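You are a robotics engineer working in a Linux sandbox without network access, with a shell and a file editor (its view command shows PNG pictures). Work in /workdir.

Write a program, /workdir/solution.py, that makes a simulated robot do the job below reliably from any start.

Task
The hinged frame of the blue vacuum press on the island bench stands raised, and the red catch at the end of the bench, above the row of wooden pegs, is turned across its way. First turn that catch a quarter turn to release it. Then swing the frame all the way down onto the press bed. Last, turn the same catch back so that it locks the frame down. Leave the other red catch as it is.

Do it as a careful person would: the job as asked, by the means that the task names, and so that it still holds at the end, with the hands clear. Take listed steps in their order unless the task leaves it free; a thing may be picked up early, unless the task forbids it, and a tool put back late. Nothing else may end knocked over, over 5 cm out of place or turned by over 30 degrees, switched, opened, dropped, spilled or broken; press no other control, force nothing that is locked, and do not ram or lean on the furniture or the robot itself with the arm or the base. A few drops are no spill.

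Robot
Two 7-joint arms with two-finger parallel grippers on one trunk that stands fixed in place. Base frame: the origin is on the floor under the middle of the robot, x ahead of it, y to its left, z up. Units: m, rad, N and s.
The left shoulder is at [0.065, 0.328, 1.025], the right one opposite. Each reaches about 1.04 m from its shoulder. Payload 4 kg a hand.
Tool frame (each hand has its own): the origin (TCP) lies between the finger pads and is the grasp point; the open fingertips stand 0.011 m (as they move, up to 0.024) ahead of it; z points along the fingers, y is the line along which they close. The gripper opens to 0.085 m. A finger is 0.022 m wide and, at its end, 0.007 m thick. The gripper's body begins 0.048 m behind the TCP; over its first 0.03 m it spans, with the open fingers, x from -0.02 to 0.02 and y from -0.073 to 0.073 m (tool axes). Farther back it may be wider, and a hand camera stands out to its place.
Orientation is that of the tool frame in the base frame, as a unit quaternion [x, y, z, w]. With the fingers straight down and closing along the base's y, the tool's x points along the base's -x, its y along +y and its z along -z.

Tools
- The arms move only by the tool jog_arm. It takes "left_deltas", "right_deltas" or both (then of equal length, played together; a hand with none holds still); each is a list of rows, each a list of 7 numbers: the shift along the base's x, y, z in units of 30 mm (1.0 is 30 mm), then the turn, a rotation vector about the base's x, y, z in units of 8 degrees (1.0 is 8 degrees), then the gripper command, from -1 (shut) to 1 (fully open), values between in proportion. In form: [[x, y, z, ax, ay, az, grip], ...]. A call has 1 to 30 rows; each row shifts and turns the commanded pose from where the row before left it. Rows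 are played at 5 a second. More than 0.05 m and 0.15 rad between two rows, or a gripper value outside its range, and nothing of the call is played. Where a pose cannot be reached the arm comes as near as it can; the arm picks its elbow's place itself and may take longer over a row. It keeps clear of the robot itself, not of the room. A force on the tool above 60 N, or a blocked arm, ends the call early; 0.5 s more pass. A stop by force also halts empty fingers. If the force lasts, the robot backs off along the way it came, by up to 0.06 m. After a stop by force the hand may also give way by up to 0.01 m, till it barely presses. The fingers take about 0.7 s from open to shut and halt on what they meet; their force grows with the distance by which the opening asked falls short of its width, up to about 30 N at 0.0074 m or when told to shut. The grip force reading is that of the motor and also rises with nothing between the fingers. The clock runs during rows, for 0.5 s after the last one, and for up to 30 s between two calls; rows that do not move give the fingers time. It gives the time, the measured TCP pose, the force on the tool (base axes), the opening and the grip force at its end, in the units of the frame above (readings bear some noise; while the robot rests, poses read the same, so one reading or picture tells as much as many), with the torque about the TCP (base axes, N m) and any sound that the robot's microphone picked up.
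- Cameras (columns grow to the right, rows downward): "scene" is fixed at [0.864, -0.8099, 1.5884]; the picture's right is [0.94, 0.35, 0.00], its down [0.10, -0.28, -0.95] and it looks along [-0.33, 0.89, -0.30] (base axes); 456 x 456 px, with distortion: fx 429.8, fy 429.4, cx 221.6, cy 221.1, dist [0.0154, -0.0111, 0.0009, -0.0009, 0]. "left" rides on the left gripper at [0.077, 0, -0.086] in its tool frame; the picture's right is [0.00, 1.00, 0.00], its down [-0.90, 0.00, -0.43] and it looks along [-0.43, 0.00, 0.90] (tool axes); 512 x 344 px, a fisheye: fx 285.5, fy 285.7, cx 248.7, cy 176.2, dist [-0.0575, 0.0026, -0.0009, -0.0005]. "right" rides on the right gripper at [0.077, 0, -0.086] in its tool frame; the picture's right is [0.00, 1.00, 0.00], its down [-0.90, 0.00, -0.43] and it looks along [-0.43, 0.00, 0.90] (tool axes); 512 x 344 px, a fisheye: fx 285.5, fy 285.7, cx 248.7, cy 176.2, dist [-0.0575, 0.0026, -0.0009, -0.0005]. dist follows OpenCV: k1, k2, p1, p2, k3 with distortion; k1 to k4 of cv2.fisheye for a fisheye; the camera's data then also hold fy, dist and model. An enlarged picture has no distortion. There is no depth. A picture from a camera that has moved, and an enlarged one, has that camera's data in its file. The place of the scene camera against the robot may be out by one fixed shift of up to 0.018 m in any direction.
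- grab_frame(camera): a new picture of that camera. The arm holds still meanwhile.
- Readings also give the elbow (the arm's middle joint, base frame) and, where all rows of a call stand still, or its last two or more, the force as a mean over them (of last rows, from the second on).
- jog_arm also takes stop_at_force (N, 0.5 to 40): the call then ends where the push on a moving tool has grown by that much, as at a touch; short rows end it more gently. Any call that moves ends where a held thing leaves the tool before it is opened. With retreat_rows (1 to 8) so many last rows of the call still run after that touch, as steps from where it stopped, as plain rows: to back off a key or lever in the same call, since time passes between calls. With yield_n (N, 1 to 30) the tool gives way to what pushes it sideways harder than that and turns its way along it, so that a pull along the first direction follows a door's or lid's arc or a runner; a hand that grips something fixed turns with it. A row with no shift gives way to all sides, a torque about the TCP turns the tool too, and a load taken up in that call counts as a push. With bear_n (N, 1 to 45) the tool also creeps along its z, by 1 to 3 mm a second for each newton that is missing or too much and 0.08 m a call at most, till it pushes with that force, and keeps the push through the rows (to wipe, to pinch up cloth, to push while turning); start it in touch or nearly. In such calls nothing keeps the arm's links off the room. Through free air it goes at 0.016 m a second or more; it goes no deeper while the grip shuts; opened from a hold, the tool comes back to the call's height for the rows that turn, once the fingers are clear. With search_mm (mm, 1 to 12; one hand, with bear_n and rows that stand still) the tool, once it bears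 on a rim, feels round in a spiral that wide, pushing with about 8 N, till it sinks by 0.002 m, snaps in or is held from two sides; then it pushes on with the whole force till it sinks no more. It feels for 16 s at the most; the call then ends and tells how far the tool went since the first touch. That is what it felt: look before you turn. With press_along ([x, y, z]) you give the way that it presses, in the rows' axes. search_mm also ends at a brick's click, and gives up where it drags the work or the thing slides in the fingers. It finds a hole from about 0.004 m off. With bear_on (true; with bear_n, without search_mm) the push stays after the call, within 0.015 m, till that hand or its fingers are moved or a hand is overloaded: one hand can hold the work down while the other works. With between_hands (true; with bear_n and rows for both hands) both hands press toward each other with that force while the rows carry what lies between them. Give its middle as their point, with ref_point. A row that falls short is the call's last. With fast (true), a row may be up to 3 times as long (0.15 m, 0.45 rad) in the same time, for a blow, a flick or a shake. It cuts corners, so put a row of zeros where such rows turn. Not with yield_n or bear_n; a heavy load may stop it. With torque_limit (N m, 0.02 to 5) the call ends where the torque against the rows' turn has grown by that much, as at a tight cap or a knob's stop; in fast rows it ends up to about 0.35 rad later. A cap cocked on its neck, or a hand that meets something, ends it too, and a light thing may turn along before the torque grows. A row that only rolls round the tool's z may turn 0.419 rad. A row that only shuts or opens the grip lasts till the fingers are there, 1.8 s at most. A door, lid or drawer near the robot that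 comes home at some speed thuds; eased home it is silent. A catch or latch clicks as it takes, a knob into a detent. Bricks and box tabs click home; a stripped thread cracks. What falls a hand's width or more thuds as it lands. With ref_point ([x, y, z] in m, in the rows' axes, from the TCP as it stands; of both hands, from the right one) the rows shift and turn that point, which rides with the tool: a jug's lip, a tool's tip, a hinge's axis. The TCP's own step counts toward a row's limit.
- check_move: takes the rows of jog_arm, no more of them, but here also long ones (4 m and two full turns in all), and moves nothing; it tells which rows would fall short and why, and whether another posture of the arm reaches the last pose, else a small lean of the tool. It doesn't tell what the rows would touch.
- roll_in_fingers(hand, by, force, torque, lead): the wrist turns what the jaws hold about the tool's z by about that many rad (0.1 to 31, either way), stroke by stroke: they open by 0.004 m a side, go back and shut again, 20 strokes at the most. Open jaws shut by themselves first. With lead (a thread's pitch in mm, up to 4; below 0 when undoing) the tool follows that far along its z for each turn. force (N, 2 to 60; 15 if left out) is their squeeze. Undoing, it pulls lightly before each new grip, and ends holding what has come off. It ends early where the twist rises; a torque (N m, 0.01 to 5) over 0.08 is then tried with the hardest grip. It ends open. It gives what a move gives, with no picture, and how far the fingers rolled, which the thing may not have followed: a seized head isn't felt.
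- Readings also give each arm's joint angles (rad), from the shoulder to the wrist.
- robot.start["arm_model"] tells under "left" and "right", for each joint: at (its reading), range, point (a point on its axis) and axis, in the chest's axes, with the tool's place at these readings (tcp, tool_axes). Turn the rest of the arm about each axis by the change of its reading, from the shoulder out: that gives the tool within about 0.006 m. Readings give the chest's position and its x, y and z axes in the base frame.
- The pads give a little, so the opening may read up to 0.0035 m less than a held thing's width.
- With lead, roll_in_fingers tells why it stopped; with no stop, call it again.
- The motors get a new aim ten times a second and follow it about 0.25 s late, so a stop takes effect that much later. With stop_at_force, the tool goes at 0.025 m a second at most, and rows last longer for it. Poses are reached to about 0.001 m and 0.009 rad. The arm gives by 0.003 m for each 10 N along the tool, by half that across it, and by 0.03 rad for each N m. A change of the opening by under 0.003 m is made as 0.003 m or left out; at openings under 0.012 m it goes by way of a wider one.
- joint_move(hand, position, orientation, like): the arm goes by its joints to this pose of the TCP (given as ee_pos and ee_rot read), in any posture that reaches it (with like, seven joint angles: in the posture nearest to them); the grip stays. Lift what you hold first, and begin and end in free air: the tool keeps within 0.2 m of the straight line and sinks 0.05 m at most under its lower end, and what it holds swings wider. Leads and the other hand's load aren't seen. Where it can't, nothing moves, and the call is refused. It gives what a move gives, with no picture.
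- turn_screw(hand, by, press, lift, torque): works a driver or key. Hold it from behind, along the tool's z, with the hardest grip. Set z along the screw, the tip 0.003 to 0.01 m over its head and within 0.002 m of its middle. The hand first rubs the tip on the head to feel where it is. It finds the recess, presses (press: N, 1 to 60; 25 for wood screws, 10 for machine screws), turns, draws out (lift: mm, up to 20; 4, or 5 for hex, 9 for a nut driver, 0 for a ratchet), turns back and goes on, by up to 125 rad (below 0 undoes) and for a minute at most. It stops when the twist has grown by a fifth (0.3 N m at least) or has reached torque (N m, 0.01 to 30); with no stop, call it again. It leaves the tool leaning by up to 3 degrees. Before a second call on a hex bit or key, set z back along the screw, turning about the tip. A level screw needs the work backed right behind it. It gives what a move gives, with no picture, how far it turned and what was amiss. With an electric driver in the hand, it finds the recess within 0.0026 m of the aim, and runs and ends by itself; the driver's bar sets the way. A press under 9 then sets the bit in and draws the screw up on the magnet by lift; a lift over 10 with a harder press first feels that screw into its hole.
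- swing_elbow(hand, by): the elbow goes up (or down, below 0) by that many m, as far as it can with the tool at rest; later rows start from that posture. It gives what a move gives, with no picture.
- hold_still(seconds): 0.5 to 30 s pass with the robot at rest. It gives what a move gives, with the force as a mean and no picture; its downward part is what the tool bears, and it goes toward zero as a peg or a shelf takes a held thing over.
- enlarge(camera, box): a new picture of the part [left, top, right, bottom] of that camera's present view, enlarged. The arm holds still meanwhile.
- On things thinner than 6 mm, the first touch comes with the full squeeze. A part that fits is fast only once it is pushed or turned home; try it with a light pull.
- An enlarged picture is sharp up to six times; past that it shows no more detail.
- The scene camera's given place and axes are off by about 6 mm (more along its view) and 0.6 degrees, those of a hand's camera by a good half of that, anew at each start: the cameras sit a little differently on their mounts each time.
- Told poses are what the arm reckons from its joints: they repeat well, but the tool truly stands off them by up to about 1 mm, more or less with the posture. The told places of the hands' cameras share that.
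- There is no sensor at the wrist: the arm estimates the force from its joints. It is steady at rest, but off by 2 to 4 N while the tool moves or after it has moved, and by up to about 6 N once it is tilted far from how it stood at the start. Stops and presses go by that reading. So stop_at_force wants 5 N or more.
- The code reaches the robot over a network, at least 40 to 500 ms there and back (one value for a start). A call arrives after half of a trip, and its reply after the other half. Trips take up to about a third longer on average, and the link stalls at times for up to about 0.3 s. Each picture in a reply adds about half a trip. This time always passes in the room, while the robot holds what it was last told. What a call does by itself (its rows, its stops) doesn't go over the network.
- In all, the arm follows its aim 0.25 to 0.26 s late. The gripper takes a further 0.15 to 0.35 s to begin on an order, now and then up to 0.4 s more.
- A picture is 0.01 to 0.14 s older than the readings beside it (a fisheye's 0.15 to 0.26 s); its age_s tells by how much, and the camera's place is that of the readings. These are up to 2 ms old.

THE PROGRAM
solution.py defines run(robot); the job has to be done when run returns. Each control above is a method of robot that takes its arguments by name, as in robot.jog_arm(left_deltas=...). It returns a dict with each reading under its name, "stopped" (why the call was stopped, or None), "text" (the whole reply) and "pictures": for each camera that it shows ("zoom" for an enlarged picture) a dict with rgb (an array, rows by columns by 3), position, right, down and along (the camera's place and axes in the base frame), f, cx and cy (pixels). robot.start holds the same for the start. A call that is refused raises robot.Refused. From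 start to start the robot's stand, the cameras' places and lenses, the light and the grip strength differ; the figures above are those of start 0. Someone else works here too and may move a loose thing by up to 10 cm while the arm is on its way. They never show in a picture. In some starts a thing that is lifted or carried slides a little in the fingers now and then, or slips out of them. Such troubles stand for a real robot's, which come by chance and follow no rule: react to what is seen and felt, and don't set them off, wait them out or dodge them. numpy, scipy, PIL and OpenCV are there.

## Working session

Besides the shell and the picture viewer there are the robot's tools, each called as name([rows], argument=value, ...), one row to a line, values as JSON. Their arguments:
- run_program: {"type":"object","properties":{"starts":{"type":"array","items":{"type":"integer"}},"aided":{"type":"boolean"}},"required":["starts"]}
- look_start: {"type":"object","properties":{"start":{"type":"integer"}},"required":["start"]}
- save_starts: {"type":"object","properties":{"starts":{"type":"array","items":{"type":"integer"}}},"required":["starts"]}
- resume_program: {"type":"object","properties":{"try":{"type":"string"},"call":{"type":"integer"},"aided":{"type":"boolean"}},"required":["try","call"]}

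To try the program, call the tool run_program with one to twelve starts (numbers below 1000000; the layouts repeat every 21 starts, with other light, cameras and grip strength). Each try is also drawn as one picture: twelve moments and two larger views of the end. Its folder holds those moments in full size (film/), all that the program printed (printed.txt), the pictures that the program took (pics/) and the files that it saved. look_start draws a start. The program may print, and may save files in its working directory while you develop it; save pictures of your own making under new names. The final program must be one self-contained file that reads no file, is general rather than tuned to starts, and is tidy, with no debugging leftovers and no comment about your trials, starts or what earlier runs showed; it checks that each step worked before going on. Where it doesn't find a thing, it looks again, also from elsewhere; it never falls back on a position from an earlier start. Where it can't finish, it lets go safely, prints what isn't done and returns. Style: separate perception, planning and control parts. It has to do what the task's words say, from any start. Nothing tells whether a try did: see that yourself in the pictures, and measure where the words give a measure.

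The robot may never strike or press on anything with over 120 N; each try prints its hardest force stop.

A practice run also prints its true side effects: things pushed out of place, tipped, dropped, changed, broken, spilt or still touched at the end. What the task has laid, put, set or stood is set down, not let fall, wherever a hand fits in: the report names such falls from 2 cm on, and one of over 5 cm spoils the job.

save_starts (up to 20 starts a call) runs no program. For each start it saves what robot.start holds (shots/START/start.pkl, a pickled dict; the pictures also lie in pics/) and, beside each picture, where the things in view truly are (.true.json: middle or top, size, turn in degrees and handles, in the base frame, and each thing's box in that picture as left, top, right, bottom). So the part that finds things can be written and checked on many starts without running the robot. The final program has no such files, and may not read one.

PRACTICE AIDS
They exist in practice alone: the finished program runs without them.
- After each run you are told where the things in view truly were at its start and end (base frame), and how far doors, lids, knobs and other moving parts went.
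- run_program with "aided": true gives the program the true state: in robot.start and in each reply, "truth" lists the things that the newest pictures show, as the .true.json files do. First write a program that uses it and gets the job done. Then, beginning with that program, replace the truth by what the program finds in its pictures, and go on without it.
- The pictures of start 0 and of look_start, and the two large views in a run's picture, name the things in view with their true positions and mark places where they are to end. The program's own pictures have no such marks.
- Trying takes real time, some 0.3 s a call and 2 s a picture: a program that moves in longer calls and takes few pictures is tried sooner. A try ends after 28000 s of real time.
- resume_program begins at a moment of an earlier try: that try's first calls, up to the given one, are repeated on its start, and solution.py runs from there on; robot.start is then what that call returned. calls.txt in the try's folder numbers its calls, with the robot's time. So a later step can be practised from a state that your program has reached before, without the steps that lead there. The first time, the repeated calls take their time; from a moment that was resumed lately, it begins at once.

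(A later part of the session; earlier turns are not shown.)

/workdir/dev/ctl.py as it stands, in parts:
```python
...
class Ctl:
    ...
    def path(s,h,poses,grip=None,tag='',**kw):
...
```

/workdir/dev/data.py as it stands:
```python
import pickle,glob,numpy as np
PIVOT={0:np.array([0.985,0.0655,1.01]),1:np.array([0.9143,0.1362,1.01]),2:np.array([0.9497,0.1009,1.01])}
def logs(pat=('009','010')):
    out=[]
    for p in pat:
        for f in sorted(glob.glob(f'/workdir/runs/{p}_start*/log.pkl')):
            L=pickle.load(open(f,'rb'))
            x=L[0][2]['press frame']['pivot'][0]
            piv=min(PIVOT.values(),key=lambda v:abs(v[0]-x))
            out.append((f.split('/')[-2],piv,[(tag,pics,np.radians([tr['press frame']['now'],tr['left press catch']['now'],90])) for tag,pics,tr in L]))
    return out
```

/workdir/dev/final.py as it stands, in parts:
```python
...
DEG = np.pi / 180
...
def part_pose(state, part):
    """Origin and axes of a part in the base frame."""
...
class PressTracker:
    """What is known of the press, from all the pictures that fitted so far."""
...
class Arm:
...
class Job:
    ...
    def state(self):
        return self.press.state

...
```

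run_program(starts=[103,104,105,106,107,108,109,110,111,112,113,114])

```text
start 103: the program ran to its end; ended at 176 s after 89 calls; force stops 0; side effects: none; picture: runs/012_start103/film.png
truly, at the start (base frame, m): left press catch middle [0.48, 0.015, 1.05], turned to 0.0 degrees (shut 0.0, open 90.0); press frame middle [0.878, 0.03, 1.211], turned to 60.0 degrees (shut 0.0, open 80.0); vacuum pump switch middle [0.541, -0.138, 0.943], turned to -0.0 degrees (shut 0.0, open 50.0); press vent valve middle [0.77, -0.42, 0.95], turned to -0.0 degrees (shut 0.0, open 90.0)
truly, at the end (base frame, m): left press catch middle [0.48, 0.015, 1.05], turned to -0.0 degrees (shut 0.0, open 90.0); press frame middle [0.791, -0.057, 1.023], turned to -0.0 degrees (shut 0.0, open 80.0); vacuum pump switch middle [0.541, -0.138, 0.943], turned to -0.0 degrees (shut 0.0, open 50.0)
truly, parts that move: left press catch turns from 0 (shut) to 90 (open) degrees: 0 at the start, 0 to 90 on the way, -0 at the end; press frame turns from 0 (shut) to 80 (open) degrees: 60 at the start, -0 to 60 on the way, -0 at the end; vacuum pump switch turns from 0 (shut) to 50 (open) degrees: -0 at the start, -0 to -0 on the way, -0 at the end; press vent valve turns from 0 (shut) to 90 (open) degrees: -0 at the start, -0 to -0 on the way, -0 at the end; cauls drawer slides from 0 (shut) to 238 (open) mm: 0 at the start, 0 to 0 on the way, 0 at the end; right press catch turns from 0 (shut) to 90 (open) degrees: 90 at the start, 90 to 90 on the way, 90 at the end
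Done: the frame is down and locked by its catch.

start 104: the program ran to its end; ended at 178 s after 89 calls; force stops 0; side effects: none; picture: runs/012_start104/film.png
truly, at the start (base frame, m): left press catch middle [0.48, 0.015, 1.05], turned to 0.0 degrees (shut 0.0, open 90.0); press frame middle [0.878, 0.03, 1.211], turned to 60.0 degrees (shut 0.0, open 80.0); vacuum pump switch middle [0.541, -0.138, 0.943], turned to -0.0 degrees (shut 0.0, open 50.0); press vent valve middle [0.77, -0.42, 0.95], turned to -0.0 degrees (shut 0.0, open 90.0)
truly, at the end (base frame, m): left press catch middle [0.48, 0.015, 1.05], turned to -0.0 degrees (shut 0.0, open 90.0); press frame middle [0.791, -0.057, 1.023], turned to -0.0 degrees (shut 0.0, open 80.0); vacuum pump switch middle [0.541, -0.138, 0.943], turned to -0.0 degrees (shut 0.0, open 50.0)
truly, parts that move: left press catch turns from 0 (shut) to 90 (open) degrees: 0 at the start, 0 to 90 on the way, -0 at the end; press frame turns from 0 (shut) to 80 (open) degrees: 60 at the start, -0 to 60 on the way, -0 at the end; vacuum pump switch turns from 0 (shut) to 50 (open) degrees: -0 at the start, -0 to -0 on the way, -0 at the end; press vent valve turns from 0 (shut) to 90 (open) degrees: -0 at the start, -0 to -0 on the way, -0 at the end; cauls drawer slides from 0 (shut) to 238 (open) mm: 0 at the start, 0 to 0 on the way, 0 at the end; right press catch turns from 0 (shut) to 90 (open) degrees: 90 at the start, 90 to 90 on the way, 90 at the end
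Done: the frame is down and locked by its catch.

start 105: the program ran to its end; ended at 161 s after 89 calls; force stops 0; side effects: none; picture: runs/012_start105/film.png
truly, at the start (base frame, m): left press catch middle [0.515, -0.02, 1.05], turned to 0.0 degrees (shut 0.0, open 90.0); press frame middle [0.914, -0.006, 1.211], turned to 60.0 degrees (shut 0.0, open 80.0); vacuum pump switch middle [0.576, -0.174, 0.943], turned to -0.0 degrees (shut 0.0, open 50.0)
truly, at the end (base frame, m): left press catch middle [0.515, -0.02, 1.05], turned to -0.0 degrees (shut 0.0, open 90.0); press frame middle [0.827, -0.093, 1.023], turned to -0.0 degrees (shut 0.0, open 80.0); vacuum pump switch middle [0.576, -0.174, 0.943], turned to -0.0 degrees (shut 0.0, open 50.0)
truly, parts that move: left press catch turns from 0 (shut) to 90 (open) degrees: 0 at the start, 0 to 90 on the way, -0 at the end; press frame turns from 0 (shut) to 80 (open) degrees: 60 at the start, -0 to 60 on the way, -0 at the end; vacuum pump switch turns from 0 (shut) to 50 (open) degrees: -0 at the start, -0 to -0 on the way, -0 at the end; cauls drawer slides from 0 (shut) to 238 (open) mm: 0 at the start, 0 to 0 on the way, 0 at the end; right press catch turns from 0 (shut) to 90 (open) degrees: 90 at the start, 90 to 90 on the way, 90 at the end; press vent valve turns from 0 (shut) to 90 (open) degrees: -0 at the start, -0 to -0 on the way, -0 at the end
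Done: the frame is down and locked by its catch.

start 106: the program ran to its end; ended at 171 s after 89 calls; force stops 0; side effects: none; picture: runs/012_start106/film.png
truly, at the start (base frame, m): left press catch middle [0.445, 0.05, 1.05], turned to 0.0 degrees (shut 0.0, open 90.0); press frame middle [0.843, 0.065, 1.211], turned to 60.0 degrees (shut 0.0, open 80.0); vacuum pump switch middle [0.505, -0.103, 0.943], turned to -0.0 degrees (shut 0.0, open 50.0); press vent valve middle [0.735, -0.385, 0.95], turned to -0.0 degrees (shut 0.0, open 90.0)
truly, at the end (base frame, m): left press catch middle [0.445, 0.05, 1.05], turned to -0.0 degrees (shut 0.0, open 90.0); press frame middle [0.756, -0.022, 1.023], turned to -0.0 degrees (shut 0.0, open 80.0); vacuum pump switch middle [0.505, -0.103, 0.943], turned to -0.0 degrees (shut 0.0, open 50.0)
truly, parts that move: left press catch turns from 0 (shut) to 90 (open) degrees: 0 at the start, 0 to 90 on the way, -0 at the end; press frame turns from 0 (shut) to 80 (open) degrees: 60 at the start, -0 to 60 on the way, -0 at the end; vacuum pump switch turns from 0 (shut) to 50 (open) degrees: -0 at the start, -0 to -0 on the way, -0 at the end; press vent valve turns from 0 (shut) to 90 (open) degrees: -0 at the start, -0 to -0 on the way, -0 at the end; cauls drawer slides from 0 (shut) to 238 (open) mm: 0 at the start, 0 to 0 on the way, 0 at the end; right press catch turns from 0 (shut) to 90 (open) degrees: 90 at the start, 90 to 90 on the way, 90 at the end
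Done: the frame is down and locked by its catch.

start 107: the program ran to its end; ended at 170 s after 89 calls; force stops 0; side effects: none; picture: runs/012_start107/film.png
truly, at the start (base frame, m): left press catch middle [0.48, 0.015, 1.05], turned to 0.0 degrees (shut 0.0, open 90.0); press frame middle [0.878, 0.03, 1.211], turned to 60.0 degrees (shut 0.0, open 80.0); vacuum pump switch middle [0.541, -0.138, 0.943], turned to -0.0 degrees (shut 0.0, open 50.0); press vent valve middle [0.77, -0.42, 0.95], turned to -0.0 degrees (shut 0.0, open 90.0)
truly, at the end (base frame, m): left press catch middle [0.48, 0.015, 1.05], turned to -0.0 degrees (shut 0.0, open 90.0); press frame middle [0.791, -0.057, 1.023], turned to -0.0 degrees (shut 0.0, open 80.0); vacuum pump switch middle [0.541, -0.138, 0.943], turned to -0.0 degrees (shut 0.0, open 50.0)
truly, parts that move: left press catch turns from 0 (shut) to 90 (open) degrees: 0 at the start, 0 to 90 on the way, -0 at the end; press frame turns from 0 (shut) to 80 (open) degrees: 60 at the start, -0 to 60 on the way, -0 at the end; vacuum pump switch turns from 0 (shut) to 50 (open) degrees: -0 at the start, -0 to -0 on the way, -0 at the end; press vent valve turns from 0 (shut) to 90 (open) degrees: -0 at the start, -0 to -0 on the way, -0 at the end; cauls drawer slides from 0 (shut) to 238 (open) mm: 0 at the start, 0 to 0 on the way, 0 at the end; right press catch turns from 0 (shut) to 90 (open) degrees: 90 at the start, 90 to 90 on the way, 90 at the end
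Done: the frame is down and locked by its catch.

start 108: the program ran to its end; ended at 204 s after 89 calls; force stops 0; side effects: none; picture: runs/012_start108/film.png
truly, at the start (base frame, m): left press catch middle [0.515, -0.02, 1.05], turned to 0.0 degrees (shut 0.0, open 90.0); press frame middle [0.914, -0.006, 1.211], turned to 60.0 degrees (shut 0.0, open 80.0); vacuum pump switch middle [0.576, -0.174, 0.943], turned to -0.0 degrees (shut 0.0, open 50.0)
truly, at the end (base frame, m): left press catch middle [0.515, -0.02, 1.05], turned to -0.0 degrees (shut 0.0, open 90.0); press frame middle [0.827, -0.093, 1.023], turned to -0.0 degrees (shut 0.0, open 80.0); vacuum pump switch middle [0.576, -0.174, 0.943], turned to -0.0 degrees (shut 0.0, open 50.0)
truly, parts that move: left press catch turns from 0 (shut) to 90 (open) degrees: 0 at the start, 0 to 90 on the way, -0 at the end; press frame turns from 0 (shut) to 80 (open) degrees: 60 at the start, -0 to 60 on the way, -0 at the end; vacuum pump switch turns from 0 (shut) to 50 (open) degrees: -0 at the start, -0 to -0 on the way, -0 at the end; cauls drawer slides from 0 (shut) to 238 (open) mm: 0 at the start, 0 to 0 on the way, 0 at the end; right press catch turns from 0 (shut) to 90 (open) degrees: 90 at the start, 90 to 90 on the way, 90 at the end; press vent valve turns from 0 (shut) to 90 (open) degrees: -0 at the start, -0 to -0 on the way, -0 at the end
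Done: the frame is down and locked by its catch.

start 109: the program ran to its end; ended at 169 s after 89 calls; force stops 0; side effects: none; picture: runs/012_start109/film.png
truly, at the start (base frame, m): left press catch middle [0.445, 0.05, 1.05], turned to 0.0 degrees (shut 0.0, open 90.0); press frame middle [0.843, 0.065, 1.211], turned to 60.0 degrees (shut 0.0, open 80.0); vacuum pump switch middle [0.505, -0.103, 0.943], turned to -0.0 degrees (shut 0.0, open 50.0); press vent valve middle [0.735, -0.385, 0.95], turned to -0.0 degrees (shut 0.0, open 90.0)
truly, at the end (base frame, m): left press catch middle [0.445, 0.05, 1.05], turned to -0.0 degrees (shut 0.0, open 90.0); press frame middle [0.756, -0.022, 1.023], turned to -0.0 degrees (shut 0.0, open 80.0); vacuum pump switch middle [0.505, -0.103, 0.943], turned to -0.0 degrees (shut 0.0, open 50.0)
truly, parts that move: left press catch turns from 0 (shut) to 90 (open) degrees: 0 at the start, 0 to 90 on the way, -0 at the end; press frame turns from 0 (shut) to 80 (open) degrees: 60 at the start, -0 to 60 on the way, -0 at the end; vacuum pump switch turns from 0 (shut) to 50 (open) degrees: -0 at the start, -0 to -0 on the way, -0 at the end; press vent valve turns from 0 (shut) to 90 (open) degrees: -0 at the start, -0 to -0 on the way, -0 at the end; cauls drawer slides from 0 (shut) to 238 (open) mm: 0 at the start, 0 to 0 on the way, 0 at the end; right press catch turns from 0 (shut) to 90 (open) degrees: 90 at the start, 90 to 90 on the way, 90 at the end
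Done: the frame is down and locked by its catch.

start 110: the program ran to its end; ended at 170 s after 89 calls; force stops 0; side effects: none; picture: runs/012_start110/film.png
truly, at the start (base frame, m): left press catch middle [0.48, 0.015, 1.05], turned to 0.0 degrees (shut 0.0, open 90.0); press frame middle [0.878, 0.03, 1.211], turned to 60.0 degrees (shut 0.0, open 80.0); vacuum pump switch middle [0.541, -0.138, 0.943], turned to -0.0 degrees (shut 0.0, open 50.0); press vent valve middle [0.77, -0.42, 0.95], turned to -0.0 degrees (shut 0.0, open 90.0)
truly, at the end (base frame, m): left press catch middle [0.48, 0.015, 1.05], turned to 0.0 degrees (shut 0.0, open 90.0); press frame middle [0.791, -0.057, 1.023], turned to -0.0 degrees (shut 0.0, open 80.0); vacuum pump switch middle [0.541, -0.138, 0.943], turned to -0.0 degrees (shut 0.0, open 50.0)
truly, parts that move: left press catch turns from 0 (shut) to 90 (open) degrees: 0 at the start, 0 to 90 on the way, 0 at the end; press frame turns from 0 (shut) to 80 (open) degrees: 60 at the start, -0 to 60 on the way, -0 at the end; vacuum pump switch turns from 0 (shut) to 50 (open) degrees: -0 at the start, -0 to -0 on the way, -0 at the end; press vent valve turns from 0 (shut) to 90 (open) degrees: -0 at the start, -0 to -0 on the way, -0 at the end; cauls drawer slides from 0 (shut) to 238 (open) mm: 0 at the start, 0 to 0 on the way, 0 at the end; right press catch turns from 0 (shut) to 90 (open) degrees: 90 at the start, 90 to 90 on the way, 90 at the end
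Done: the frame is down and locked by its catch.

start 111: the program ran to its end; ended at 161 s after 89 calls; force stops 0; side effects: none; picture: runs/012_start111/film.png
truly, at the start (base frame, m): left press catch middle [0.515, -0.02, 1.05], turned to 0.0 degrees (shut 0.0, open 90.0); press frame middle [0.914, -0.006, 1.211], turned to 60.0 degrees (shut 0.0, open 80.0); vacuum pump switch middle [0.576, -0.174, 0.943], turned to -0.0 degrees (shut 0.0, open 50.0)
truly, at the end (base frame, m): left press catch middle [0.515, -0.02, 1.05], turned to -0.0 degrees (shut 0.0, open 90.0); press frame middle [0.827, -0.093, 1.023], turned to -0.0 degrees (shut 0.0, open 80.0); vacuum pump switch middle [0.576, -0.174, 0.943], turned to -0.0 degrees (shut 0.0, open 50.0)
truly, parts that move: left press catch turns from 0 (shut) to 90 (open) degrees: 0 at the start, 0 to 90 on the way, -0 at the end; press frame turns from 0 (shut) to 80 (open) degrees: 60 at the start, -0 to 60 on the way, -0 at the end; vacuum pump switch turns from 0 (shut) to 50 (open) degrees: -0 at the start, -0 to -0 on the way, -0 at the end; cauls drawer slides from 0 (shut) to 238 (open) mm: 0 at the start, 0 to 0 on the way, 0 at the end; right press catch turns from 0 (shut) to 90 (open) degrees: 90 at the start, 90 to 90 on the way, 90 at the end; press vent valve turns from 0 (shut) to 90 (open) degrees: -0 at the start, -0 to -0 on the way, -0 at the end
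Done: the frame is down and locked by its catch.

start 112: the program ran to its end; ended at 189 s after 89 calls; force stops 0; side effects: none; picture: runs/012_start112/film.png
truly, at the start (base frame, m): left press catch middle [0.445, 0.05, 1.05], turned to 0.0 degrees (shut 0.0, open 90.0); press frame middle [0.843, 0.065, 1.211], turned to 60.0 degrees (shut 0.0, open 80.0); vacuum pump switch middle [0.505, -0.103, 0.943], turned to -0.0 degrees (shut 0.0, open 50.0); press vent valve middle [0.735, -0.385, 0.95], turned to -0.0 degrees (shut 0.0, open 90.0)
truly, at the end (base frame, m): left press catch middle [0.445, 0.05, 1.05], turned to -0.0 degrees (shut 0.0, open 90.0); press frame middle [0.756, -0.022, 1.023], turned to -0.0 degrees (shut 0.0, open 80.0); vacuum pump switch middle [0.505, -0.103, 0.943], turned to -0.0 degrees (shut 0.0, open 50.0)
truly, parts that move: left press catch turns from 0 (shut) to 90 (open) degrees: 0 at the start, 0 to 90 on the way, -0 at the end; press frame turns from 0 (shut) to 80 (open) degrees: 60 at the start, -0 to 60 on the way, -0 at the end; vacuum pump switch turns from 0 (shut) to 50 (open) degrees: -0 at the start, -0 to -0 on the way, -0 at the end; press vent valve turns from 0 (shut) to 90 (open) degrees: -0 at the start, -0 to -0 on the way, -0 at the end; cauls drawer slides from 0 (shut) to 238 (open) mm: 0 at the start, 0 to 0 on the way, 0 at the end; right press catch turns from 0 (shut) to 90 (open) degrees: 90 at the start, 90 to 90 on the way, 90 at the end
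Done: the frame is down and locked by its catch.

start 113: the program ran to its end; ended at 183 s after 89 calls; force stops 0; side effects: none; picture: runs/012_start113/film.png
truly, at the start (base frame, m): left press catch middle [0.48, 0.015, 1.05], turned to 0.0 degrees (shut 0.0, open 90.0); press frame middle [0.878, 0.03, 1.211], turned to 60.0 degrees (shut 0.0, open 80.0); vacuum pump switch middle [0.541, -0.138, 0.943], turned to -0.0 degrees (shut 0.0, open 50.0); press vent valve middle [0.77, -0.42, 0.95], turned to -0.0 degrees (shut 0.0, open 90.0)
truly, at the end (base frame, m): left press catch middle [0.48, 0.015, 1.05], turned to -0.0 degrees (shut 0.0, open 90.0); press frame middle [0.791, -0.057, 1.023], turned to -0.0 degrees (shut 0.0, open 80.0); vacuum pump switch middle [0.541, -0.138, 0.943], turned to -0.0 degrees (shut 0.0, open 50.0)
truly, parts that move: left press catch turns from 0 (shut) to 90 (open) degrees: 0 at the start, 0 to 90 on the way, -0 at the end; press frame turns from 0 (shut) to 80 (open) degrees: 60 at the start, -0 to 60 on the way, -0 at the end; vacuum pump switch turns from 0 (shut) to 50 (open) degrees: -0 at the start, -0 to -0 on the way, -0 at the end; press vent valve turns from 0 (shut) to 90 (open) degrees: -0 at the start, -0 to -0 on the way, -0 at the end; cauls drawer slides from 0 (shut) to 238 (open) mm: 0 at the start, 0 to 0 on the way, 0 at the end; right press catch turns from 0 (shut) to 90 (open) degrees: 90 at the start, 90 to 90 on the way, 90 at the end
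Done: the frame is down and locked by its catch.

start 114: the program ran to its end; ended at 184 s after 89 calls; force stops 0; side effects: none; picture: runs/012_start114/film.png
truly, at the start (base frame, m): left press catch middle [0.515, -0.02, 1.05], turned to 0.0 degrees (shut 0.0, open 90.0); press frame middle [0.914, -0.006, 1.211], turned to 60.0 degrees (shut 0.0, open 80.0); vacuum pump switch middle [0.576, -0.174, 0.943], turned to -0.0 degrees (shut 0.0, open 50.0)
truly, at the end (base frame, m): left press catch middle [0.515, -0.02, 1.05], turned to -0.0 degrees (shut 0.0, open 90.0); press frame middle [0.827, -0.093, 1.023], turned to -0.0 degrees (shut 0.0, open 80.0); vacuum pump switch middle [0.576, -0.174, 0.943], turned to -0.0 degrees (shut 0.0, open 50.0)
truly, parts that move: left press catch turns from 0 (shut) to 90 (open) degrees: 0 at the start, 0 to 90 on the way, -0 at the end; press frame turns from 0 (shut) to 80 (open) degrees: 60 at the start, -0 to 60 on the way, -0 at the end; vacuum pump switch turns from 0 (shut) to 50 (open) degrees: -0 at the start, -0 to -0 on the way, -0 at the end; cauls drawer slides from 0 (shut) to 238 (open) mm: 0 at the start, 0 to 0 on the way, 0 at the end; right press catch turns from 0 (shut) to 90 (open) degrees: 90 at the start, 90 to 90 on the way, 90 at the end; press vent valve turns from 0 (shut) to 90 (open) degrees: -0 at the start, -0 to -0 on the way, -0 at the end
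Done: the frame is down and locked by its catch.
```

```bash
cd /workdir && cat > dev/margins.py <<'EOF'
import sys,glob,pickle; sys.path.insert(0,'/workdir/dev')
import numpy as np, final as pc
from data import PIVOT
np.set_printoptions(precision=1,suppress=True,linewidth=200)
LK={};JG={}
for f in sorted(glob.glob(f'/workdir/runs/{sys.argv[1]}_start*/diag.pkl')):
    L=pickle.load(open(f,'rb'));fits=[];k=0;j=0
    for e in L:
        if e[0]=='fit': fits.append(e)
        elif e[0]=='look':
            s=e[3];piv=min(PIVOT.values(),key=lambda v:abs(v[0]-s[0]));tru=np.r_[piv,-135*pc.DEG,s[4:]]
            ft=[x for x in fits if np.array_equal(x[2],s)]
            share=min(ft[-1][3][p]/ft[-1][4][p] for p in e[2]) if ft else 0
            met=min(ft[-1][3][p] for p in e[2]) if ft else 0
            ek=(pc.part_pose(s,5)[0]-pc.part_pose(tru,5)[0])*1e3
            LK.setdefault(k,[]).append([e[1],share*100,met,np.hypot(*ek[:2]),ek[2],np.degrees(s[3])+135,*np.degrees(s[4:7])]);k+=1;fits=[]
        else:
            JG.setdefault(j,[]).append(e);j+=1
print('look: ok share met |Kxy| Kz yaw frame catchL catchR')
for k,v in LK.items():
    v=np.array(v,float);print(k,'min',v.min(0),'max',v.max(0)[3:])
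for j,v in JG.items():
    F=np.array([np.linalg.norm(e[6]) for e in v]);o=np.array([e[8] for e in v])*1e3;z=np.array([e[5][2] for e in v])
    q=np.array([e[9] for e in v])
    print(j,v[0][1],v[0][2],v[0][3],'stops',sum(bool(e[4]) for e in v),'F %.1f'%F.max(),'open %.1f-%.1f'%(o.min(),o.max()),'z %.4f-%.4f'%(z.min(),z.max()),'|q|',abs(q).max(0))
print({line for v in JG.values() for e in v for line in e[10].splitlines() if 'sound' in line or 'hear' in line})
EOF
python3 dev/margins.py 012; python3 -c "
import pickle;s=pickle.load(open('/workdir/shots/0/start.pkl','rb'));print(s['arm_model']['left']['range'])"
```

```text
look: ok share met |Kxy| Kz yaw frame catchL catchR
0 min [ 1.  64.7 63.   0.2 -2.4 -0.1 59.4 -0.8 85.6] max [ 7.4  5.7  0.3 59.8  1.4 94.9]
1 min [ 1.  88.2 30.   1.  -1.5 -0.2 59.4 -0.5 85.5] max [ 4.4  5.7  0.2 59.7  0.6 94.8]
2 min [ 1.  85.7 30.   0.2  0.1 -0.2 59.3 -0.3 85.5] max [ 1.5  1.7  0.2 59.7  0.4 94.7]
3 min [ 1.  77.1 26.   0.1  0.4 -0.2 59.3 90.1 85.5] max [ 1.3  2.1  0.1 59.7 90.6 94.7]
4 min [ 1.  62.6 67.   0.1 -0.2 -0.1 59.3 89.4 86.6] max [ 1.8  1.1  0.2 59.7 91.  93.2]
5 min [  1.   74.6 103.    0.1  -1.4  -0.1  59.3  89.1  86.8] max [ 1.8  0.2  0.  59.7 90.8 91.6]
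6 min [ 1.  62.6 67.   0.4 -1.6 -0.1 31.9 89.2 86.7] max [ 2.2  0.3  0.1 32.2 91.6 91.2]
7 min [  1.   81.2 168.    0.5  -0.6  -0.1  31.7  89.2  86.9] max [ 2.1  1.6  0.2 32.1 91.4 91.3]
8 min [ 1.  61.3 65.   0.3 -0.4 -0.  -0.1 88.5 87. ] max [ 2.5  1.9  0.2  0.1 91.3 91.1]
9 min [ 1.  76.5 26.   0.1  0.2 -0.1 -0.2 89.3 86.9] max [ 1.3  1.7  0.2 -0.  90.6 91.1]
10 min [ 1.  80.  28.   0.3  0.1 -0.1 -0.1 89.8 86.9] max [ 1.   1.6  0.2  0.1 90.5 91.1]
11 min [ 1.  97.1 33.   0.2 -0.1 -0.  -0.1 -0.1 86.9] max [ 1.3  1.4  0.2  0.   0.2 91.1]
12 min [ 1.  67.  69.   0.2 -0.3 -0.1 -0.2 -0.5 87. ] max [ 1.6  1.9  0.2 -0.   0.9 91.1]
0 left 2 {} stops 0 F 5.7 open 50.3-50.5 z 1.2996-1.3004 |q| [0.4 0.7 0.5 2.  0.5 0.9 0.9]
1 left 21 {} stops 0 F 3.0 open 50.3-50.5 z 1.1297-1.1385 |q| [1.  0.7 0.7 1.1 0.4 1.9 1.9]
2 left 16 {} stops 0 F 2.6 open 50.3-50.5 z 1.1298-1.1382 |q| [1.2 0.8 1.  1.1 0.6 2.  0.5]
3 left 1 {} stops 0 F 3.6 open 50.3-50.5 z 1.1317-1.1338 |q| [1.2 0.7 1.  1.1 0.6 1.9 0.5]
4 left 3 {'stop_at_force': 10} stops 0 F 3.5 open 50.3-50.5 z 1.0713-1.0742 |q| [1.2 0.7 1.  1.3 0.6 1.7 0.5]
5 left 2 {} stops 0 F 5.3 open 9.9-10.1 z 1.0716-1.0741 |q| [1.2 0.7 1.  1.3 0.6 1.7 0.5]
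6 left 28 {'torque_limit': 1.0} stops 0 F 6.8 open 9.9-10.1 z 1.0716-1.0741 |q| [1.  0.7 0.7 1.3 0.4 1.7 2. ]
7 left 2 {} stops 0 F 4.4 open 49.5-50.1 z 1.0716-1.0741 |q| [1.  0.7 0.6 1.3 0.4 1.7 2. ]
8 left 3 {} stops 0 F 3.0 open 49.5-49.9 z 1.1314-1.1341 |q| [1.  0.7 0.6 1.1 0.4 1.9 1.9]
9 left 21 {} stops 0 F 5.6 open 49.5-49.9 z 1.2988-1.3007 |q| [0.4 0.7 0.5 2.  0.6 0.9 1. ]
10 left 2 {} stops 0 F 5.8 open 84.7-85.3 z 1.2996-1.3005 |q| [0.4 0.7 0.5 2.  0.5 0.9 0.9]
11 left 26 {} stops 0 F 6.9 open 84.7-85.3 z 1.3046-1.3076 |q| [0.6 0.2 1.  1.9 1.8 1.2 0.7]
12 left 1 {} stops 0 F 5.4 open 84.7-85.3 z 1.3046-1.3072 |q| [0.6 0.2 1.  1.9 1.8 1.2 0.7]
13 left 3 {'stop_at_force': 10} stops 0 F 6.1 open 84.7-85.3 z 1.2986-1.3001 |q| [0.7 0.3 1.  1.9 1.9 1.2 0.7]
14 left 2 {} stops 0 F 6.7 open 28.8-29.0 z 1.2995-1.3013 |q| [0.6 0.3 1.  1.9 1.9 1.2 0.7]
15 left 25 {'stop_at_force': 25} stops 0 F 7.7 open 28.7-28.9 z 1.1933-1.1947 |q| [1.  0.3 0.9 2.4 2.4 1.1 0.4]
16 left 2 {} stops 0 F 6.1 open 84.9-85.3 z 1.1927-1.1944 |q| [1.  0.3 0.9 2.4 2.4 1.1 0.4]
17 left 3 {} stops 0 F 6.5 open 84.9-85.3 z 1.1962-1.1983 |q| [1.  0.1 1.  2.5 2.3 1.  0.5]
18 left 22 {} stops 0 F 5.4 open 84.7-85.3 z 1.2994-1.3017 |q| [0.5 0.7 0.5 2.  0.5 0.9 0.9]
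19 right 2 {} stops 0 F 7.6 open 27.6-28.8 z 1.2995-1.3001 |q| [0.4 0.7 0.5 2.  0.5 0.9 0.9]
20 right 16 {} stops 0 F 4.6 open 27.6-28.8 z 1.3463-1.3483 |q| [0.2 0.6 0.6 0.9 1.  1.6 0.8]
21 right 1 {} stops 0 F 5.2 open 27.6-28.8 z 1.3460-1.3491 |q| [0.2 0.5 0.6 0.9 1.  1.6 0.8]
22 right 4 {'stop_at_force': 10} stops 0 F 5.7 open 27.6-28.8 z 1.2926-1.2958 |q| [0.3 0.6 0.6 1.  1.  1.5 0.8]
23 right 2 {} stops 0 F 5.3 open 8.6-8.9 z 1.2928-1.2956 |q| [0.3 0.6 0.6 1.  1.  1.5 0.8]
24 right 27 {'stop_at_force': 25} stops 0 F 8.6 open 8.6-8.9 z 1.0893-1.0921 |q| [0.1 0.5 0.4 2.2 2.  1.3 1. ]
25 right 29 {'stop_at_force': 15} stops 12 F 7.5 open 8.6-8.9 z 1.0644-1.0671 |q| [0.1 0.6 0.3 2.2 2.1 1.4 1.2]
26 right 2 {} stops 0 F 7.6 open 27.9-28.5 z 1.0639-1.0671 |q| [0.1 0.6 0.3 2.2 2.1 1.4 1.2]
27 right 4 {} stops 0 F 9.0 open 27.9-28.5 z 1.0760-1.0785 |q| [0.3 0.6 0.4 2.3 1.8 1.5 1.2]
28 right 16 {} stops 0 F 8.4 open 27.9-28.5 z 1.2989-1.3010 |q| [0.4 0.5 0.4 2.  1.  1.4 1.4]
29 left 2 {} stops 0 F 6.2 open 49.9-50.5 z 1.2995-1.3005 |q| [0.4 0.7 0.5 2.  0.5 0.9 0.9]
30 left 14 {} stops 0 F 3.9 open 49.9-50.5 z 1.1315-1.1338 |q| [0.6 0.7 0.2 1.1 0.1 1.9 0.1]
31 left 16 {} stops 0 F 2.8 open 49.9-50.5 z 1.1314-1.1338 |q| [0.5 0.7 0.5 1.1 0.3 1.9 1.6]
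32 left 1 {} stops 0 F 3.2 open 49.9-50.5 z 1.1316-1.1341 |q| [0.5 0.7 0.5 1.1 0.3 1.9 1.6]
33 left 3 {'stop_at_force': 10} stops 0 F 2.3 open 49.9-50.5 z 1.0714-1.0737 |q| [0.5 0.7 0.5 1.3 0.3 1.7 1.6]
34 left 2 {} stops 0 F 3.8 open 9.9-10.1 z 1.0716-1.0739 |q| [0.5 0.7 0.5 1.3 0.3 1.7 1.6]
35 left 28 {'torque_limit': 1.0} stops 0 F 6.3 open 9.9-10.1 z 1.0717-1.0739 |q| [0.6 0.7 0.2 1.3 0.1 1.6 0.1]
36 left 2 {} stops 0 F 3.8 open 49.5-50.1 z 1.0717-1.0738 |q| [0.6 0.7 0.2 1.3 0.1 1.6 0.1]
37 left 3 {} stops 0 F 4.4 open 49.5-50.1 z 1.1315-1.1331 |q| [0.6 0.7 0.2 1.1 0.1 1.9 0.1]
38 left 14 {} stops 0 F 5.0 open 49.5-49.9 z 1.2986-1.3018 |q| [0.4 0.7 0.6 2.  0.6 0.9 1. ]
set()
[[-3.05433, 3.05433], [-2.19911, 2.19911], [-3.05433, 3.05433], [0.03491, 2.53073], [-3.05433, 3.05433], [-2.04204, 2.04204], [-3.05433, 3.05433]]
```

```bash
cd /workdir && cat > dev/fault1_tail.py <<'EOF'


_N = Counter()
_locate = PressTracker.locate
def _locate1(self, views):
    _N['locate'] += 1
    keep = self.state, self.covariance
    ok = _locate(self, views)
    print('locate', _N['locate'], ok, None if self.state is None else np.r_[self.state[:3], self.state[3:7] / DEG].round(4))
    if _N['locate'] <= 3:
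        self.state, self.covariance = keep
        return False
    return ok
PressTracker.locate = _locate1
_follow = Arm.follow
def _follow1(self, path, **limits):
    kind = 'turn' if 'torque_limit' in limits else {25: 'swing' + self.hand, 15: 'home'}.get(limits.get('stop_at_force'))
    _N[kind] += 1
    if kind and _N[kind] == 1:
        print('cut', kind)
        _follow(self, path[:len(path) // (4 if kind == 'home' else 2) + (1 if kind == 'home' else 0)], **limits)
        if kind == 'home':
            _N['fake'] = 1
        return True
    out = _follow(self, path, **limits)
    if kind: print(kind, self.reading['stopped'], self.reading[self.hand + '_force'], self.reading[self.hand + '_torque'])
    return out
Arm.follow = _follow1
_next = next_step
def next_step(state, catch, seated):
    if _N['fake']:
        _N['fake'] = 0; seated = True
    step = _next(state, catch, seated); print('state', (state[4:7] / DEG).round(1), seated, '->', step); return step
EOF
cat dev/final.py dev/fault1_tail.py > solution.py && python3 -c "import solution"
```

```text
(no output)
```

run_program(starts=[0,1,2], aided=true)

```text
start 0: the program ran to its end; ended at 393 s after 233 calls; force stops 0; side effects: none; picture: runs/013_start0/film.png
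truly, at the start (base frame, m): left press catch middle [0.515, -0.02, 1.05], turned to 0.0 degrees (shut 0.0, open 90.0); press frame middle [0.914, -0.006, 1.211], turned to 60.0 degrees (shut 0.0, open 80.0); vacuum pump switch middle [0.576, -0.174, 0.943], turned to -0.0 degrees (shut 0.0, open 50.0)
truly, at the end (base frame, m): left press catch middle [0.515, -0.02, 1.05], turned to 0.1 degrees (shut 0.0, open 90.0); press frame middle [0.827, -0.093, 1.023], turned to -0.0 degrees (shut 0.0, open 80.0); vacuum pump switch middle [0.576, -0.174, 0.943], turned to -0.0 degrees (shut 0.0, open 50.0)
truly, parts that move: left press catch turns from 0 (shut) to 90 (open) degrees: 0 at the start, 0 to 90 on the way, 0.1 at the end; press frame turns from 0 (shut) to 80 (open) degrees: 60 at the start, -0 to 60 on the way, -0 at the end; vacuum pump switch turns from 0 (shut) to 50 (open) degrees: -0 at the start, -0 to -0 on the way, -0 at the end; cauls drawer slides from 0 (shut) to 238 (open) mm: 0 at the start, 0 to 0 on the way, 0 at the end; right press catch turns from 0 (shut) to 90 (open) degrees: 90 at the start, 90 to 90 on the way, 90 at the end; press vent valve turns from 0 (shut) to 90 (open) degrees: -0 at the start, -0 to -0 on the way, -0 at the end
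locate 1 True [ 9.85200e-01  6.35000e-02  1.01310e+00 -1.35034e+02  5.97823e+01
  6.05300e-01  9.21297e+01]
locate 2 True [ 9.860000e-01  6.370000e-02  1.011800e+00 -1.351258e+02  5.968870e+01
  6.388000e-01  9.259940e+01]
locate 3 True [ 9.856000e-01  6.290000e-02  1.012500e+00 -1.350177e+02  5.915810e+01
  6.978000e-01  9.048920e+01]
locate 4 True [ 9.864000e-01  6.400000e-02  1.012900e+00 -1.350689e+02  5.954650e+01
  7.716000e-01  8.936640e+01]
state [59.5  0.8 89.4] False -> release
cut turn
Step 'release' failed: the catch did not turn all the way.
state [59.6 42.3 89.7] False -> release
turn None [-3.8, 1.6, -1.4] [0.19, 0.16, 0.19]
state [59.6 90.8 89.5] False -> lower
cut swingleft
Step 'lower' failed: the frame resisted.
state [46.6 90.6 89.4] False -> lower
swingleft None [1.3, 1.0, 2.4] [0.29, -0.4, -0.36]
state [32.1 90.9 89.4] False -> seat
cut swingright
Step 'seat' failed: the frame resisted.
state [18.2 92.5 89. ] False -> seat
swingright None [0.5, 2.8, 3.4] [0.2, 0.05, 0.5]
cut home
Step 'seat' failed: the frame was not felt to meet the bed.
state [ 1.7 91.3 89.1] True -> lock
turn stopped in row 9 (left hand): the torque grew by the amount asked; the commanded pose is now the measured one [0.5, 1.8, 1.0] [-0.22, 0.13, -0.62]
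Step 'lock' failed: the catch did not turn all the way.
state [ 1.6 74.3 89. ] False -> release
turn None [0.6, 0.3, 0.4] [-0.08, 0.22, 0.41]
state [ 1.5 90.7 88.9] False -> seat
swingright None [3.8, 0.1, 0.6] [0.1, -0.03, 0.16]
home stopped in row 15 (right hand): the force on the tool changed by as much as was asked; the commanded pose now lies on the row's line, as far along as the tool got [3.3, 0.2, 2.2] [0.15, -0.17, 0.09]
state [-0.1 89.9 88.9] True -> lock
turn None [0.3, 2.1, -0.1] [-0.63, -0.01, -0.15]
state [-0.1  0.8 88.8] False -> None
Done: the frame is down and locked by its catch.

start 1: the program ran to its end; ended at 370 s after 233 calls; force stops 0; side effects: none; picture: runs/013_start1/film.png
truly, at the start (base frame, m): left press catch middle [0.445, 0.05, 1.05], turned to 0.0 degrees (shut 0.0, open 90.0); press frame middle [0.843, 0.065, 1.211], turned to 60.0 degrees (shut 0.0, open 80.0); vacuum pump switch middle [0.505, -0.103, 0.943], turned to -0.0 degrees (shut 0.0, open 50.0); press vent valve middle [0.735, -0.385, 0.95], turned to -0.0 degrees (shut 0.0, open 90.0)
truly, at the end (base frame, m): left press catch middle [0.445, 0.05, 1.05], turned to -0.0 degrees (shut 0.0, open 90.0); press frame middle [0.756, -0.022, 1.023], turned to -0.0 degrees (shut 0.0, open 80.0); vacuum pump switch middle [0.505, -0.103, 0.943], turned to -0.0 degrees (shut 0.0, open 50.0)
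truly, parts that move: left press catch turns from 0 (shut) to 90 (open) degrees: 0 at the start, 0 to 90 on the way, -0 at the end; press frame turns from 0 (shut) to 80 (open) degrees: 60 at the start, -0 to 60 on the way, -0 at the end; vacuum pump switch turns from 0 (shut) to 50 (open) degrees: -0 at the start, -0 to -0 on the way, -0 at the end; press vent valve turns from 0 (shut) to 90 (open) degrees: -0 at the start, -0 to -0 on the way, -0 at the end; cauls drawer slides from 0 (shut) to 238 (open) mm: 0 at the start, 0 to 0 on the way, 0 at the end; right press catch turns from 0 (shut) to 90 (open) degrees: 90 at the start, 90 to 90 on the way, 90 at the end
locate 1 True [   0.9174    0.1365    1.0072 -134.728    59.6659    0.5522   89.1051]
locate 2 True [ 9.179000e-01  1.367000e-01  1.007200e+00 -1.349132e+02  5.956080e+01
 -2.300000e-03  8.836500e+01]
locate 3 True [   0.9193    0.1373    1.009  -134.8213   59.1974    1.1872   88.7866]
locate 4 True [   0.9168    0.1361    1.0056 -134.8533   59.6251   -0.2985   90.1013]
state [59.6 -0.3 90.1] False -> release
cut turn
Step 'release' failed: the catch did not turn all the way.
state [59.6 41.9 90.3] False -> release
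turn None [-1.1, -0.3, 1.4] [-0.13, -0.35, 0.22]
state [59.6 89.4 90.1] False -> lower
cut swingleft
Step 'lower' failed: the frame resisted.
state [46.9 90.  90. ] False -> lower
swingleft None [-1.9, 4.8, 3.8] [0.01, -0.13, -0.36]
state [32.3 89.9 89.8] False -> seat
cut swingright
Step 'seat' failed: the frame resisted.
state [18.2 90.5 89.5] False -> seat
swingright None [-1.5, -0.9, 4.4] [0.01, 0.45, 0.51]
cut home
Step 'seat' failed: the frame was not felt to meet the bed.
state [ 1.9 89.1 89.5] True -> lock
turn stopped in row 9 (left hand): the torque grew by the amount asked; the commanded pose is now the measured one [-1.4, -1.9, 2.2] [0.25, -0.1, -0.21]
Step 'lock' failed: the catch did not turn all the way.
state [ 1.8 69.7 89.4] False -> release
turn None [0.8, -2.4, 2.6] [0.09, -0.08, 0.46]
state [ 1.8 89.5 89.4] False -> seat
swingright None [1.2, -1.4, 0.5] [-0.13, 0.07, 0.09]
home stopped in row 14 (right hand): the force on the tool changed by as much as was asked; the commanded pose now lies on the row's line, as far along as the tool got [1.8, -2.1, 2.8] [-0.22, 0.37, 0.66]
state [ 0.  90.6 89.2] True -> lock
turn None [-2.0, -0.8, 1.5] [-0.11, -0.41, 0.07]
state [-0.1  0.9 88.9] False -> None
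Done: the frame is down and locked by its catch.

start 2: the program ran to its end; ended at 434 s after 233 calls; force stops 0; side effects: none; picture: runs/013_start2/film.png
truly, at the start (base frame, m): left press catch middle [0.48, 0.015, 1.05], turned to 0.0 degrees (shut 0.0, open 90.0); press frame middle [0.878, 0.03, 1.211], turned to 60.0 degrees (shut 0.0, open 80.0); vacuum pump switch middle [0.541, -0.138, 0.943], turned to -0.0 degrees (shut 0.0, open 50.0); press vent valve middle [0.77, -0.42, 0.95], turned to -0.0 degrees (shut 0.0, open 90.0)
truly, at the end (base frame, m): left press catch middle [0.48, 0.015, 1.05], turned to -0.0 degrees (shut 0.0, open 90.0); press frame middle [0.791, -0.057, 1.023], turned to -0.0 degrees (shut 0.0, open 80.0); vacuum pump switch middle [0.541, -0.138, 0.943], turned to -0.0 degrees (shut 0.0, open 50.0)
truly, parts that move: left press catch turns from 0 (shut) to 90 (open) degrees: 0 at the start, 0 to 90 on the way, -0 at the end; press frame turns from 0 (shut) to 80 (open) degrees: 60 at the start, -0 to 60 on the way, -0 at the end; vacuum pump switch turns from 0 (shut) to 50 (open) degrees: -0 at the start, -0 to -0 on the way, -0 at the end; press vent valve turns from 0 (shut) to 90 (open) degrees: -0 at the start, -0 to -0 on the way, -0 at the end; cauls drawer slides from 0 (shut) to 238 (open) mm: 0 at the start, 0 to 0 on the way, 0 at the end; right press catch turns from 0 (shut) to 90 (open) degrees: 90 at the start, 90 to 90 on the way, 90 at the end
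locate 1 True [ 9.488000e-01  9.550000e-02  1.012800e+00 -1.353016e+02  5.940880e+01
 -3.339000e-01  8.924380e+01]
locate 2 True [ 9.494000e-01  9.510000e-02  1.013500e+00 -1.353281e+02  5.943950e+01
 -1.078500e+00  8.995290e+01]
locate 3 True [ 9.498000e-01  9.250000e-02  1.014500e+00 -1.353401e+02  5.879550e+01
 -1.330000e-02  8.651080e+01]
locate 4 True [ 9.492000e-01  9.610000e-02  1.013100e+00 -1.352836e+02  5.933060e+01
 -2.222000e-01  9.004360e+01]
state [59.3 -0.2 90. ] False -> release
cut turn
Step 'release' failed: the catch did not turn all the way.
state [59.4 42.5 89.1] False -> release
turn None [0.2, 0.1, 0.7] [-0.25, -0.11, 0.38]
state [59.4 90.1 88.8] False -> lower
cut swingleft
Step 'lower' failed: the frame resisted.
state [45.6 89.9 88.7] False -> lower
swingleft None [0.7, 4.4, -0.9] [-0.18, -0.21, 0.32]
state [32.  90.5 88.7] False -> seat
cut swingright
Step 'seat' failed: the frame resisted.
state [18.  91.1 88.9] False -> seat
swingright None [0.4, 1.9, 1.4] [0.68, 0.44, -0.16]
cut home
Step 'seat' failed: the frame was not felt to meet the bed.
state [ 1.7 90.3 88.9] True -> lock
turn stopped in row 9 (left hand): the torque grew by the amount asked; the commanded pose is now the measured one [0.8, 0.4, 0.5] [-0.21, 0.23, -0.32]
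Step 'lock' failed: the catch did not turn all the way.
state [ 1.7 70.7 88.8] False -> release
turn None [-4.2, 2.8, 0.5] [-0.09, -0.05, 0.11]
state [ 1.7 89.8 88.7] False -> seat
swingright None [0.4, 1.0, 0.1] [0.61, 0.54, -0.01]
home stopped in row 15 (right hand): the force on the tool changed by as much as was asked; the commanded pose now lies on the row's line, as far along as the tool got [0.5, 1.5, 1.9] [0.68, 0.55, 0.02]
state [ 0.1 90.4 88.6] True -> lock
turn None [-2.7, 5.1, 0.5] [-0.51, -0.17, -0.29]
state [-0.1 -0.3 88.5] False -> None
Done: the frame is down and locked by its catch.
```

```bash
cd /workdir && cat > dev/fault2_tail.py <<'EOF'


_choose = Job.choose
def _choose1(self, grips, goal, viewpoints=()):
    grips = grips[1:] + grips[:1]
    if grips[0].name == 'rail' and self.state[0] > 0.93:
        grips = [grips[1], grips[0], grips[2]]
    grip, arm = _choose(self, grips, goal, viewpoints)
    print('grip', grip.name, [g is grip for g in grips], np.round(grip.point, 3), grip.axes[:, 0].round(2))
    return grip, arm
Job.choose = _choose1
_next = next_step
def next_step(state, catch, seated):
    step = _next(state, catch, seated); print('state', (state[4:7] / DEG).round(1), seated, '->', step); return step
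EOF
cat dev/final.py dev/fault2_tail.py > solution.py && python3 -c "import solution"
```

```text
(no output)
```

run_program(starts=[0,1,2], aided=true)

```text
start 0: the program ran to its end; ended at 183 s after 90 calls; force stops 0; side effects: none; picture: runs/014_start0/film.png
truly, at the start (base frame, m): left press catch middle [0.515, -0.02, 1.05], turned to 0.0 degrees (shut 0.0, open 90.0); press frame middle [0.914, -0.006, 1.211], turned to 60.0 degrees (shut 0.0, open 80.0); vacuum pump switch middle [0.576, -0.174, 0.943], turned to -0.0 degrees (shut 0.0, open 50.0)
truly, at the end (base frame, m): left press catch middle [0.515, -0.02, 1.05], turned to -0.0 degrees (shut 0.0, open 90.0); press frame middle [0.827, -0.093, 1.023], turned to -0.0 degrees (shut 0.0, open 80.0); vacuum pump switch middle [0.576, -0.174, 0.943], turned to -0.0 degrees (shut 0.0, open 50.0)
truly, parts that move: left press catch turns from 0 (shut) to 90 (open) degrees: 0 at the start, 0 to 90 on the way, -0 at the end; press frame turns from 0 (shut) to 80 (open) degrees: 60 at the start, -0 to 60 on the way, -0 at the end; vacuum pump switch turns from 0 (shut) to 50 (open) degrees: -0 at the start, -0 to -0 on the way, -0 at the end; cauls drawer slides from 0 (shut) to 238 (open) mm: 0 at the start, 0 to 0 on the way, 0 at the end; right press catch turns from 0 (shut) to 90 (open) degrees: 90 at the start, 90 to 90 on the way, 90 at the end; press vent valve turns from 0 (shut) to 90 (open) degrees: -0 at the start, -0 to -0 on the way, -0 at the end
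state [59.8  0.6 92.1] False -> release
grip catch [True, False] [0.    0.    0.062] [-1.  0.  0.]
state [59.6 90.7 91.5] False -> lower
grip rail [True, False, False] [ 0.38  -0.256  0.011] [-1.  -0.1  0. ]
state [31.9 90.7 90.7] False -> seat
grip handle [False, True] [0.446 0.    0.056] [-0.  1.  0.]
state [-0.  90.3 90.4] True -> lock
grip catch [True, False] [0.    0.    0.062] [-1.  0.  0.]
state [-0.1  0.5 89.8] False -> None
Done: the frame is down and locked by its catch.

start 1: the program ran to its end; ended at 172 s after 89 calls; force stops 0; side effects: none; picture: runs/014_start1/film.png
truly, at the start (base frame, m): left press catch middle [0.445, 0.05, 1.05], turned to 0.0 degrees (shut 0.0, open 90.0); press frame middle [0.843, 0.065, 1.211], turned to 60.0 degrees (shut 0.0, open 80.0); vacuum pump switch middle [0.505, -0.103, 0.943], turned to -0.0 degrees (shut 0.0, open 50.0); press vent valve middle [0.735, -0.385, 0.95], turned to -0.0 degrees (shut 0.0, open 90.0)
truly, at the end (base frame, m): left press catch middle [0.445, 0.05, 1.05], turned to 0.0 degrees (shut 0.0, open 90.0); press frame middle [0.756, -0.022, 1.023], turned to -0.0 degrees (shut 0.0, open 80.0); vacuum pump switch middle [0.505, -0.103, 0.943], turned to -0.0 degrees (shut 0.0, open 50.0)
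truly, parts that move: left press catch turns from 0 (shut) to 90 (open) degrees: 0 at the start, 0 to 90 on the way, 0 at the end; press frame turns from 0 (shut) to 80 (open) degrees: 60 at the start, -0 to 60 on the way, -0 at the end; vacuum pump switch turns from 0 (shut) to 50 (open) degrees: -0 at the start, -0 to -0 on the way, -0 at the end; press vent valve turns from 0 (shut) to 90 (open) degrees: -0 at the start, -0 to -0 on the way, -0 at the end; cauls drawer slides from 0 (shut) to 238 (open) mm: 0 at the start, 0 to 0 on the way, 0 at the end; right press catch turns from 0 (shut) to 90 (open) degrees: 90 at the start, 90 to 90 on the way, 90 at the end
state [59.7  0.8 89.2] False -> release
grip catch [True, False] [0.    0.    0.062] [-1.  0.  0.]
state [59.6 89.6 88.9] False -> lower
grip rail [True, False, False] [ 0.28  -0.256  0.011] [-1.  -0.1  0. ]
state [32.2 89.9 89. ] False -> seat
grip handle [True, False] [0.446 0.    0.058] [-0.  1.  0.]
state [ 0.  89.8 88.6] True -> lock
grip catch [True, False] [0.    0.    0.062] [-1.  0.  0.]
state [-0.1  0.7 88.3] False -> None
Done: the frame is down and locked by its catch.

start 2: the program ran to its end; ended at 203 s after 90 calls; force stops 0; side effects: none; picture: runs/014_start2/film.png
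truly, at the start (base frame, m): left press catch middle [0.48, 0.015, 1.05], turned to 0.0 degrees (shut 0.0, open 90.0); press frame middle [0.878, 0.03, 1.211], turned to 60.0 degrees (shut 0.0, open 80.0); vacuum pump switch middle [0.541, -0.138, 0.943], turned to -0.0 degrees (shut 0.0, open 50.0); press vent valve middle [0.77, -0.42, 0.95], turned to -0.0 degrees (shut 0.0, open 90.0)
truly, at the end (base frame, m): left press catch middle [0.48, 0.015, 1.05], turned to 0.1 degrees (shut 0.0, open 90.0); press frame middle [0.791, -0.057, 1.023], turned to -0.0 degrees (shut 0.0, open 80.0); vacuum pump switch middle [0.541, -0.138, 0.943], turned to -0.0 degrees (shut 0.0, open 50.0)
truly, parts that move: left press catch turns from 0 (shut) to 90 (open) degrees: 0 at the start, 0 to 90 on the way, 0.1 at the end; press frame turns from 0 (shut) to 80 (open) degrees: 60 at the start, -0 to 60 on the way, -0 at the end; vacuum pump switch turns from 0 (shut) to 50 (open) degrees: -0 at the start, -0 to -0 on the way, -0 at the end; press vent valve turns from 0 (shut) to 90 (open) degrees: -0 at the start, -0 to -0 on the way, -0 at the end; cauls drawer slides from 0 (shut) to 238 (open) mm: 0 at the start, 0 to 0 on the way, 0 at the end; right press catch turns from 0 (shut) to 90 (open) degrees: 90 at the start, 90 to 90 on the way, 90 at the end
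state [59.4 -0.3 89.2] False -> release
grip catch [True, False] [0.    0.    0.062] [-1.  0.  0.]
state [59.4 90.5 89.5] False -> lower
grip rail [True, False, False] [ 0.38  -0.256  0.011] [-1.  -0.1  0. ]
state [32.1 90.5 89.3] False -> seat
grip handle [False, True] [0.446 0.    0.056] [-0.  1.  0.]
state [-0.1 90.3 89.3] True -> lock
grip catch [True, False] [0.    0.    0.062] [-1.  0.  0.]
state [-0.2 -0.8 89. ] False -> None
Done: the frame is down and locked by its catch.
```

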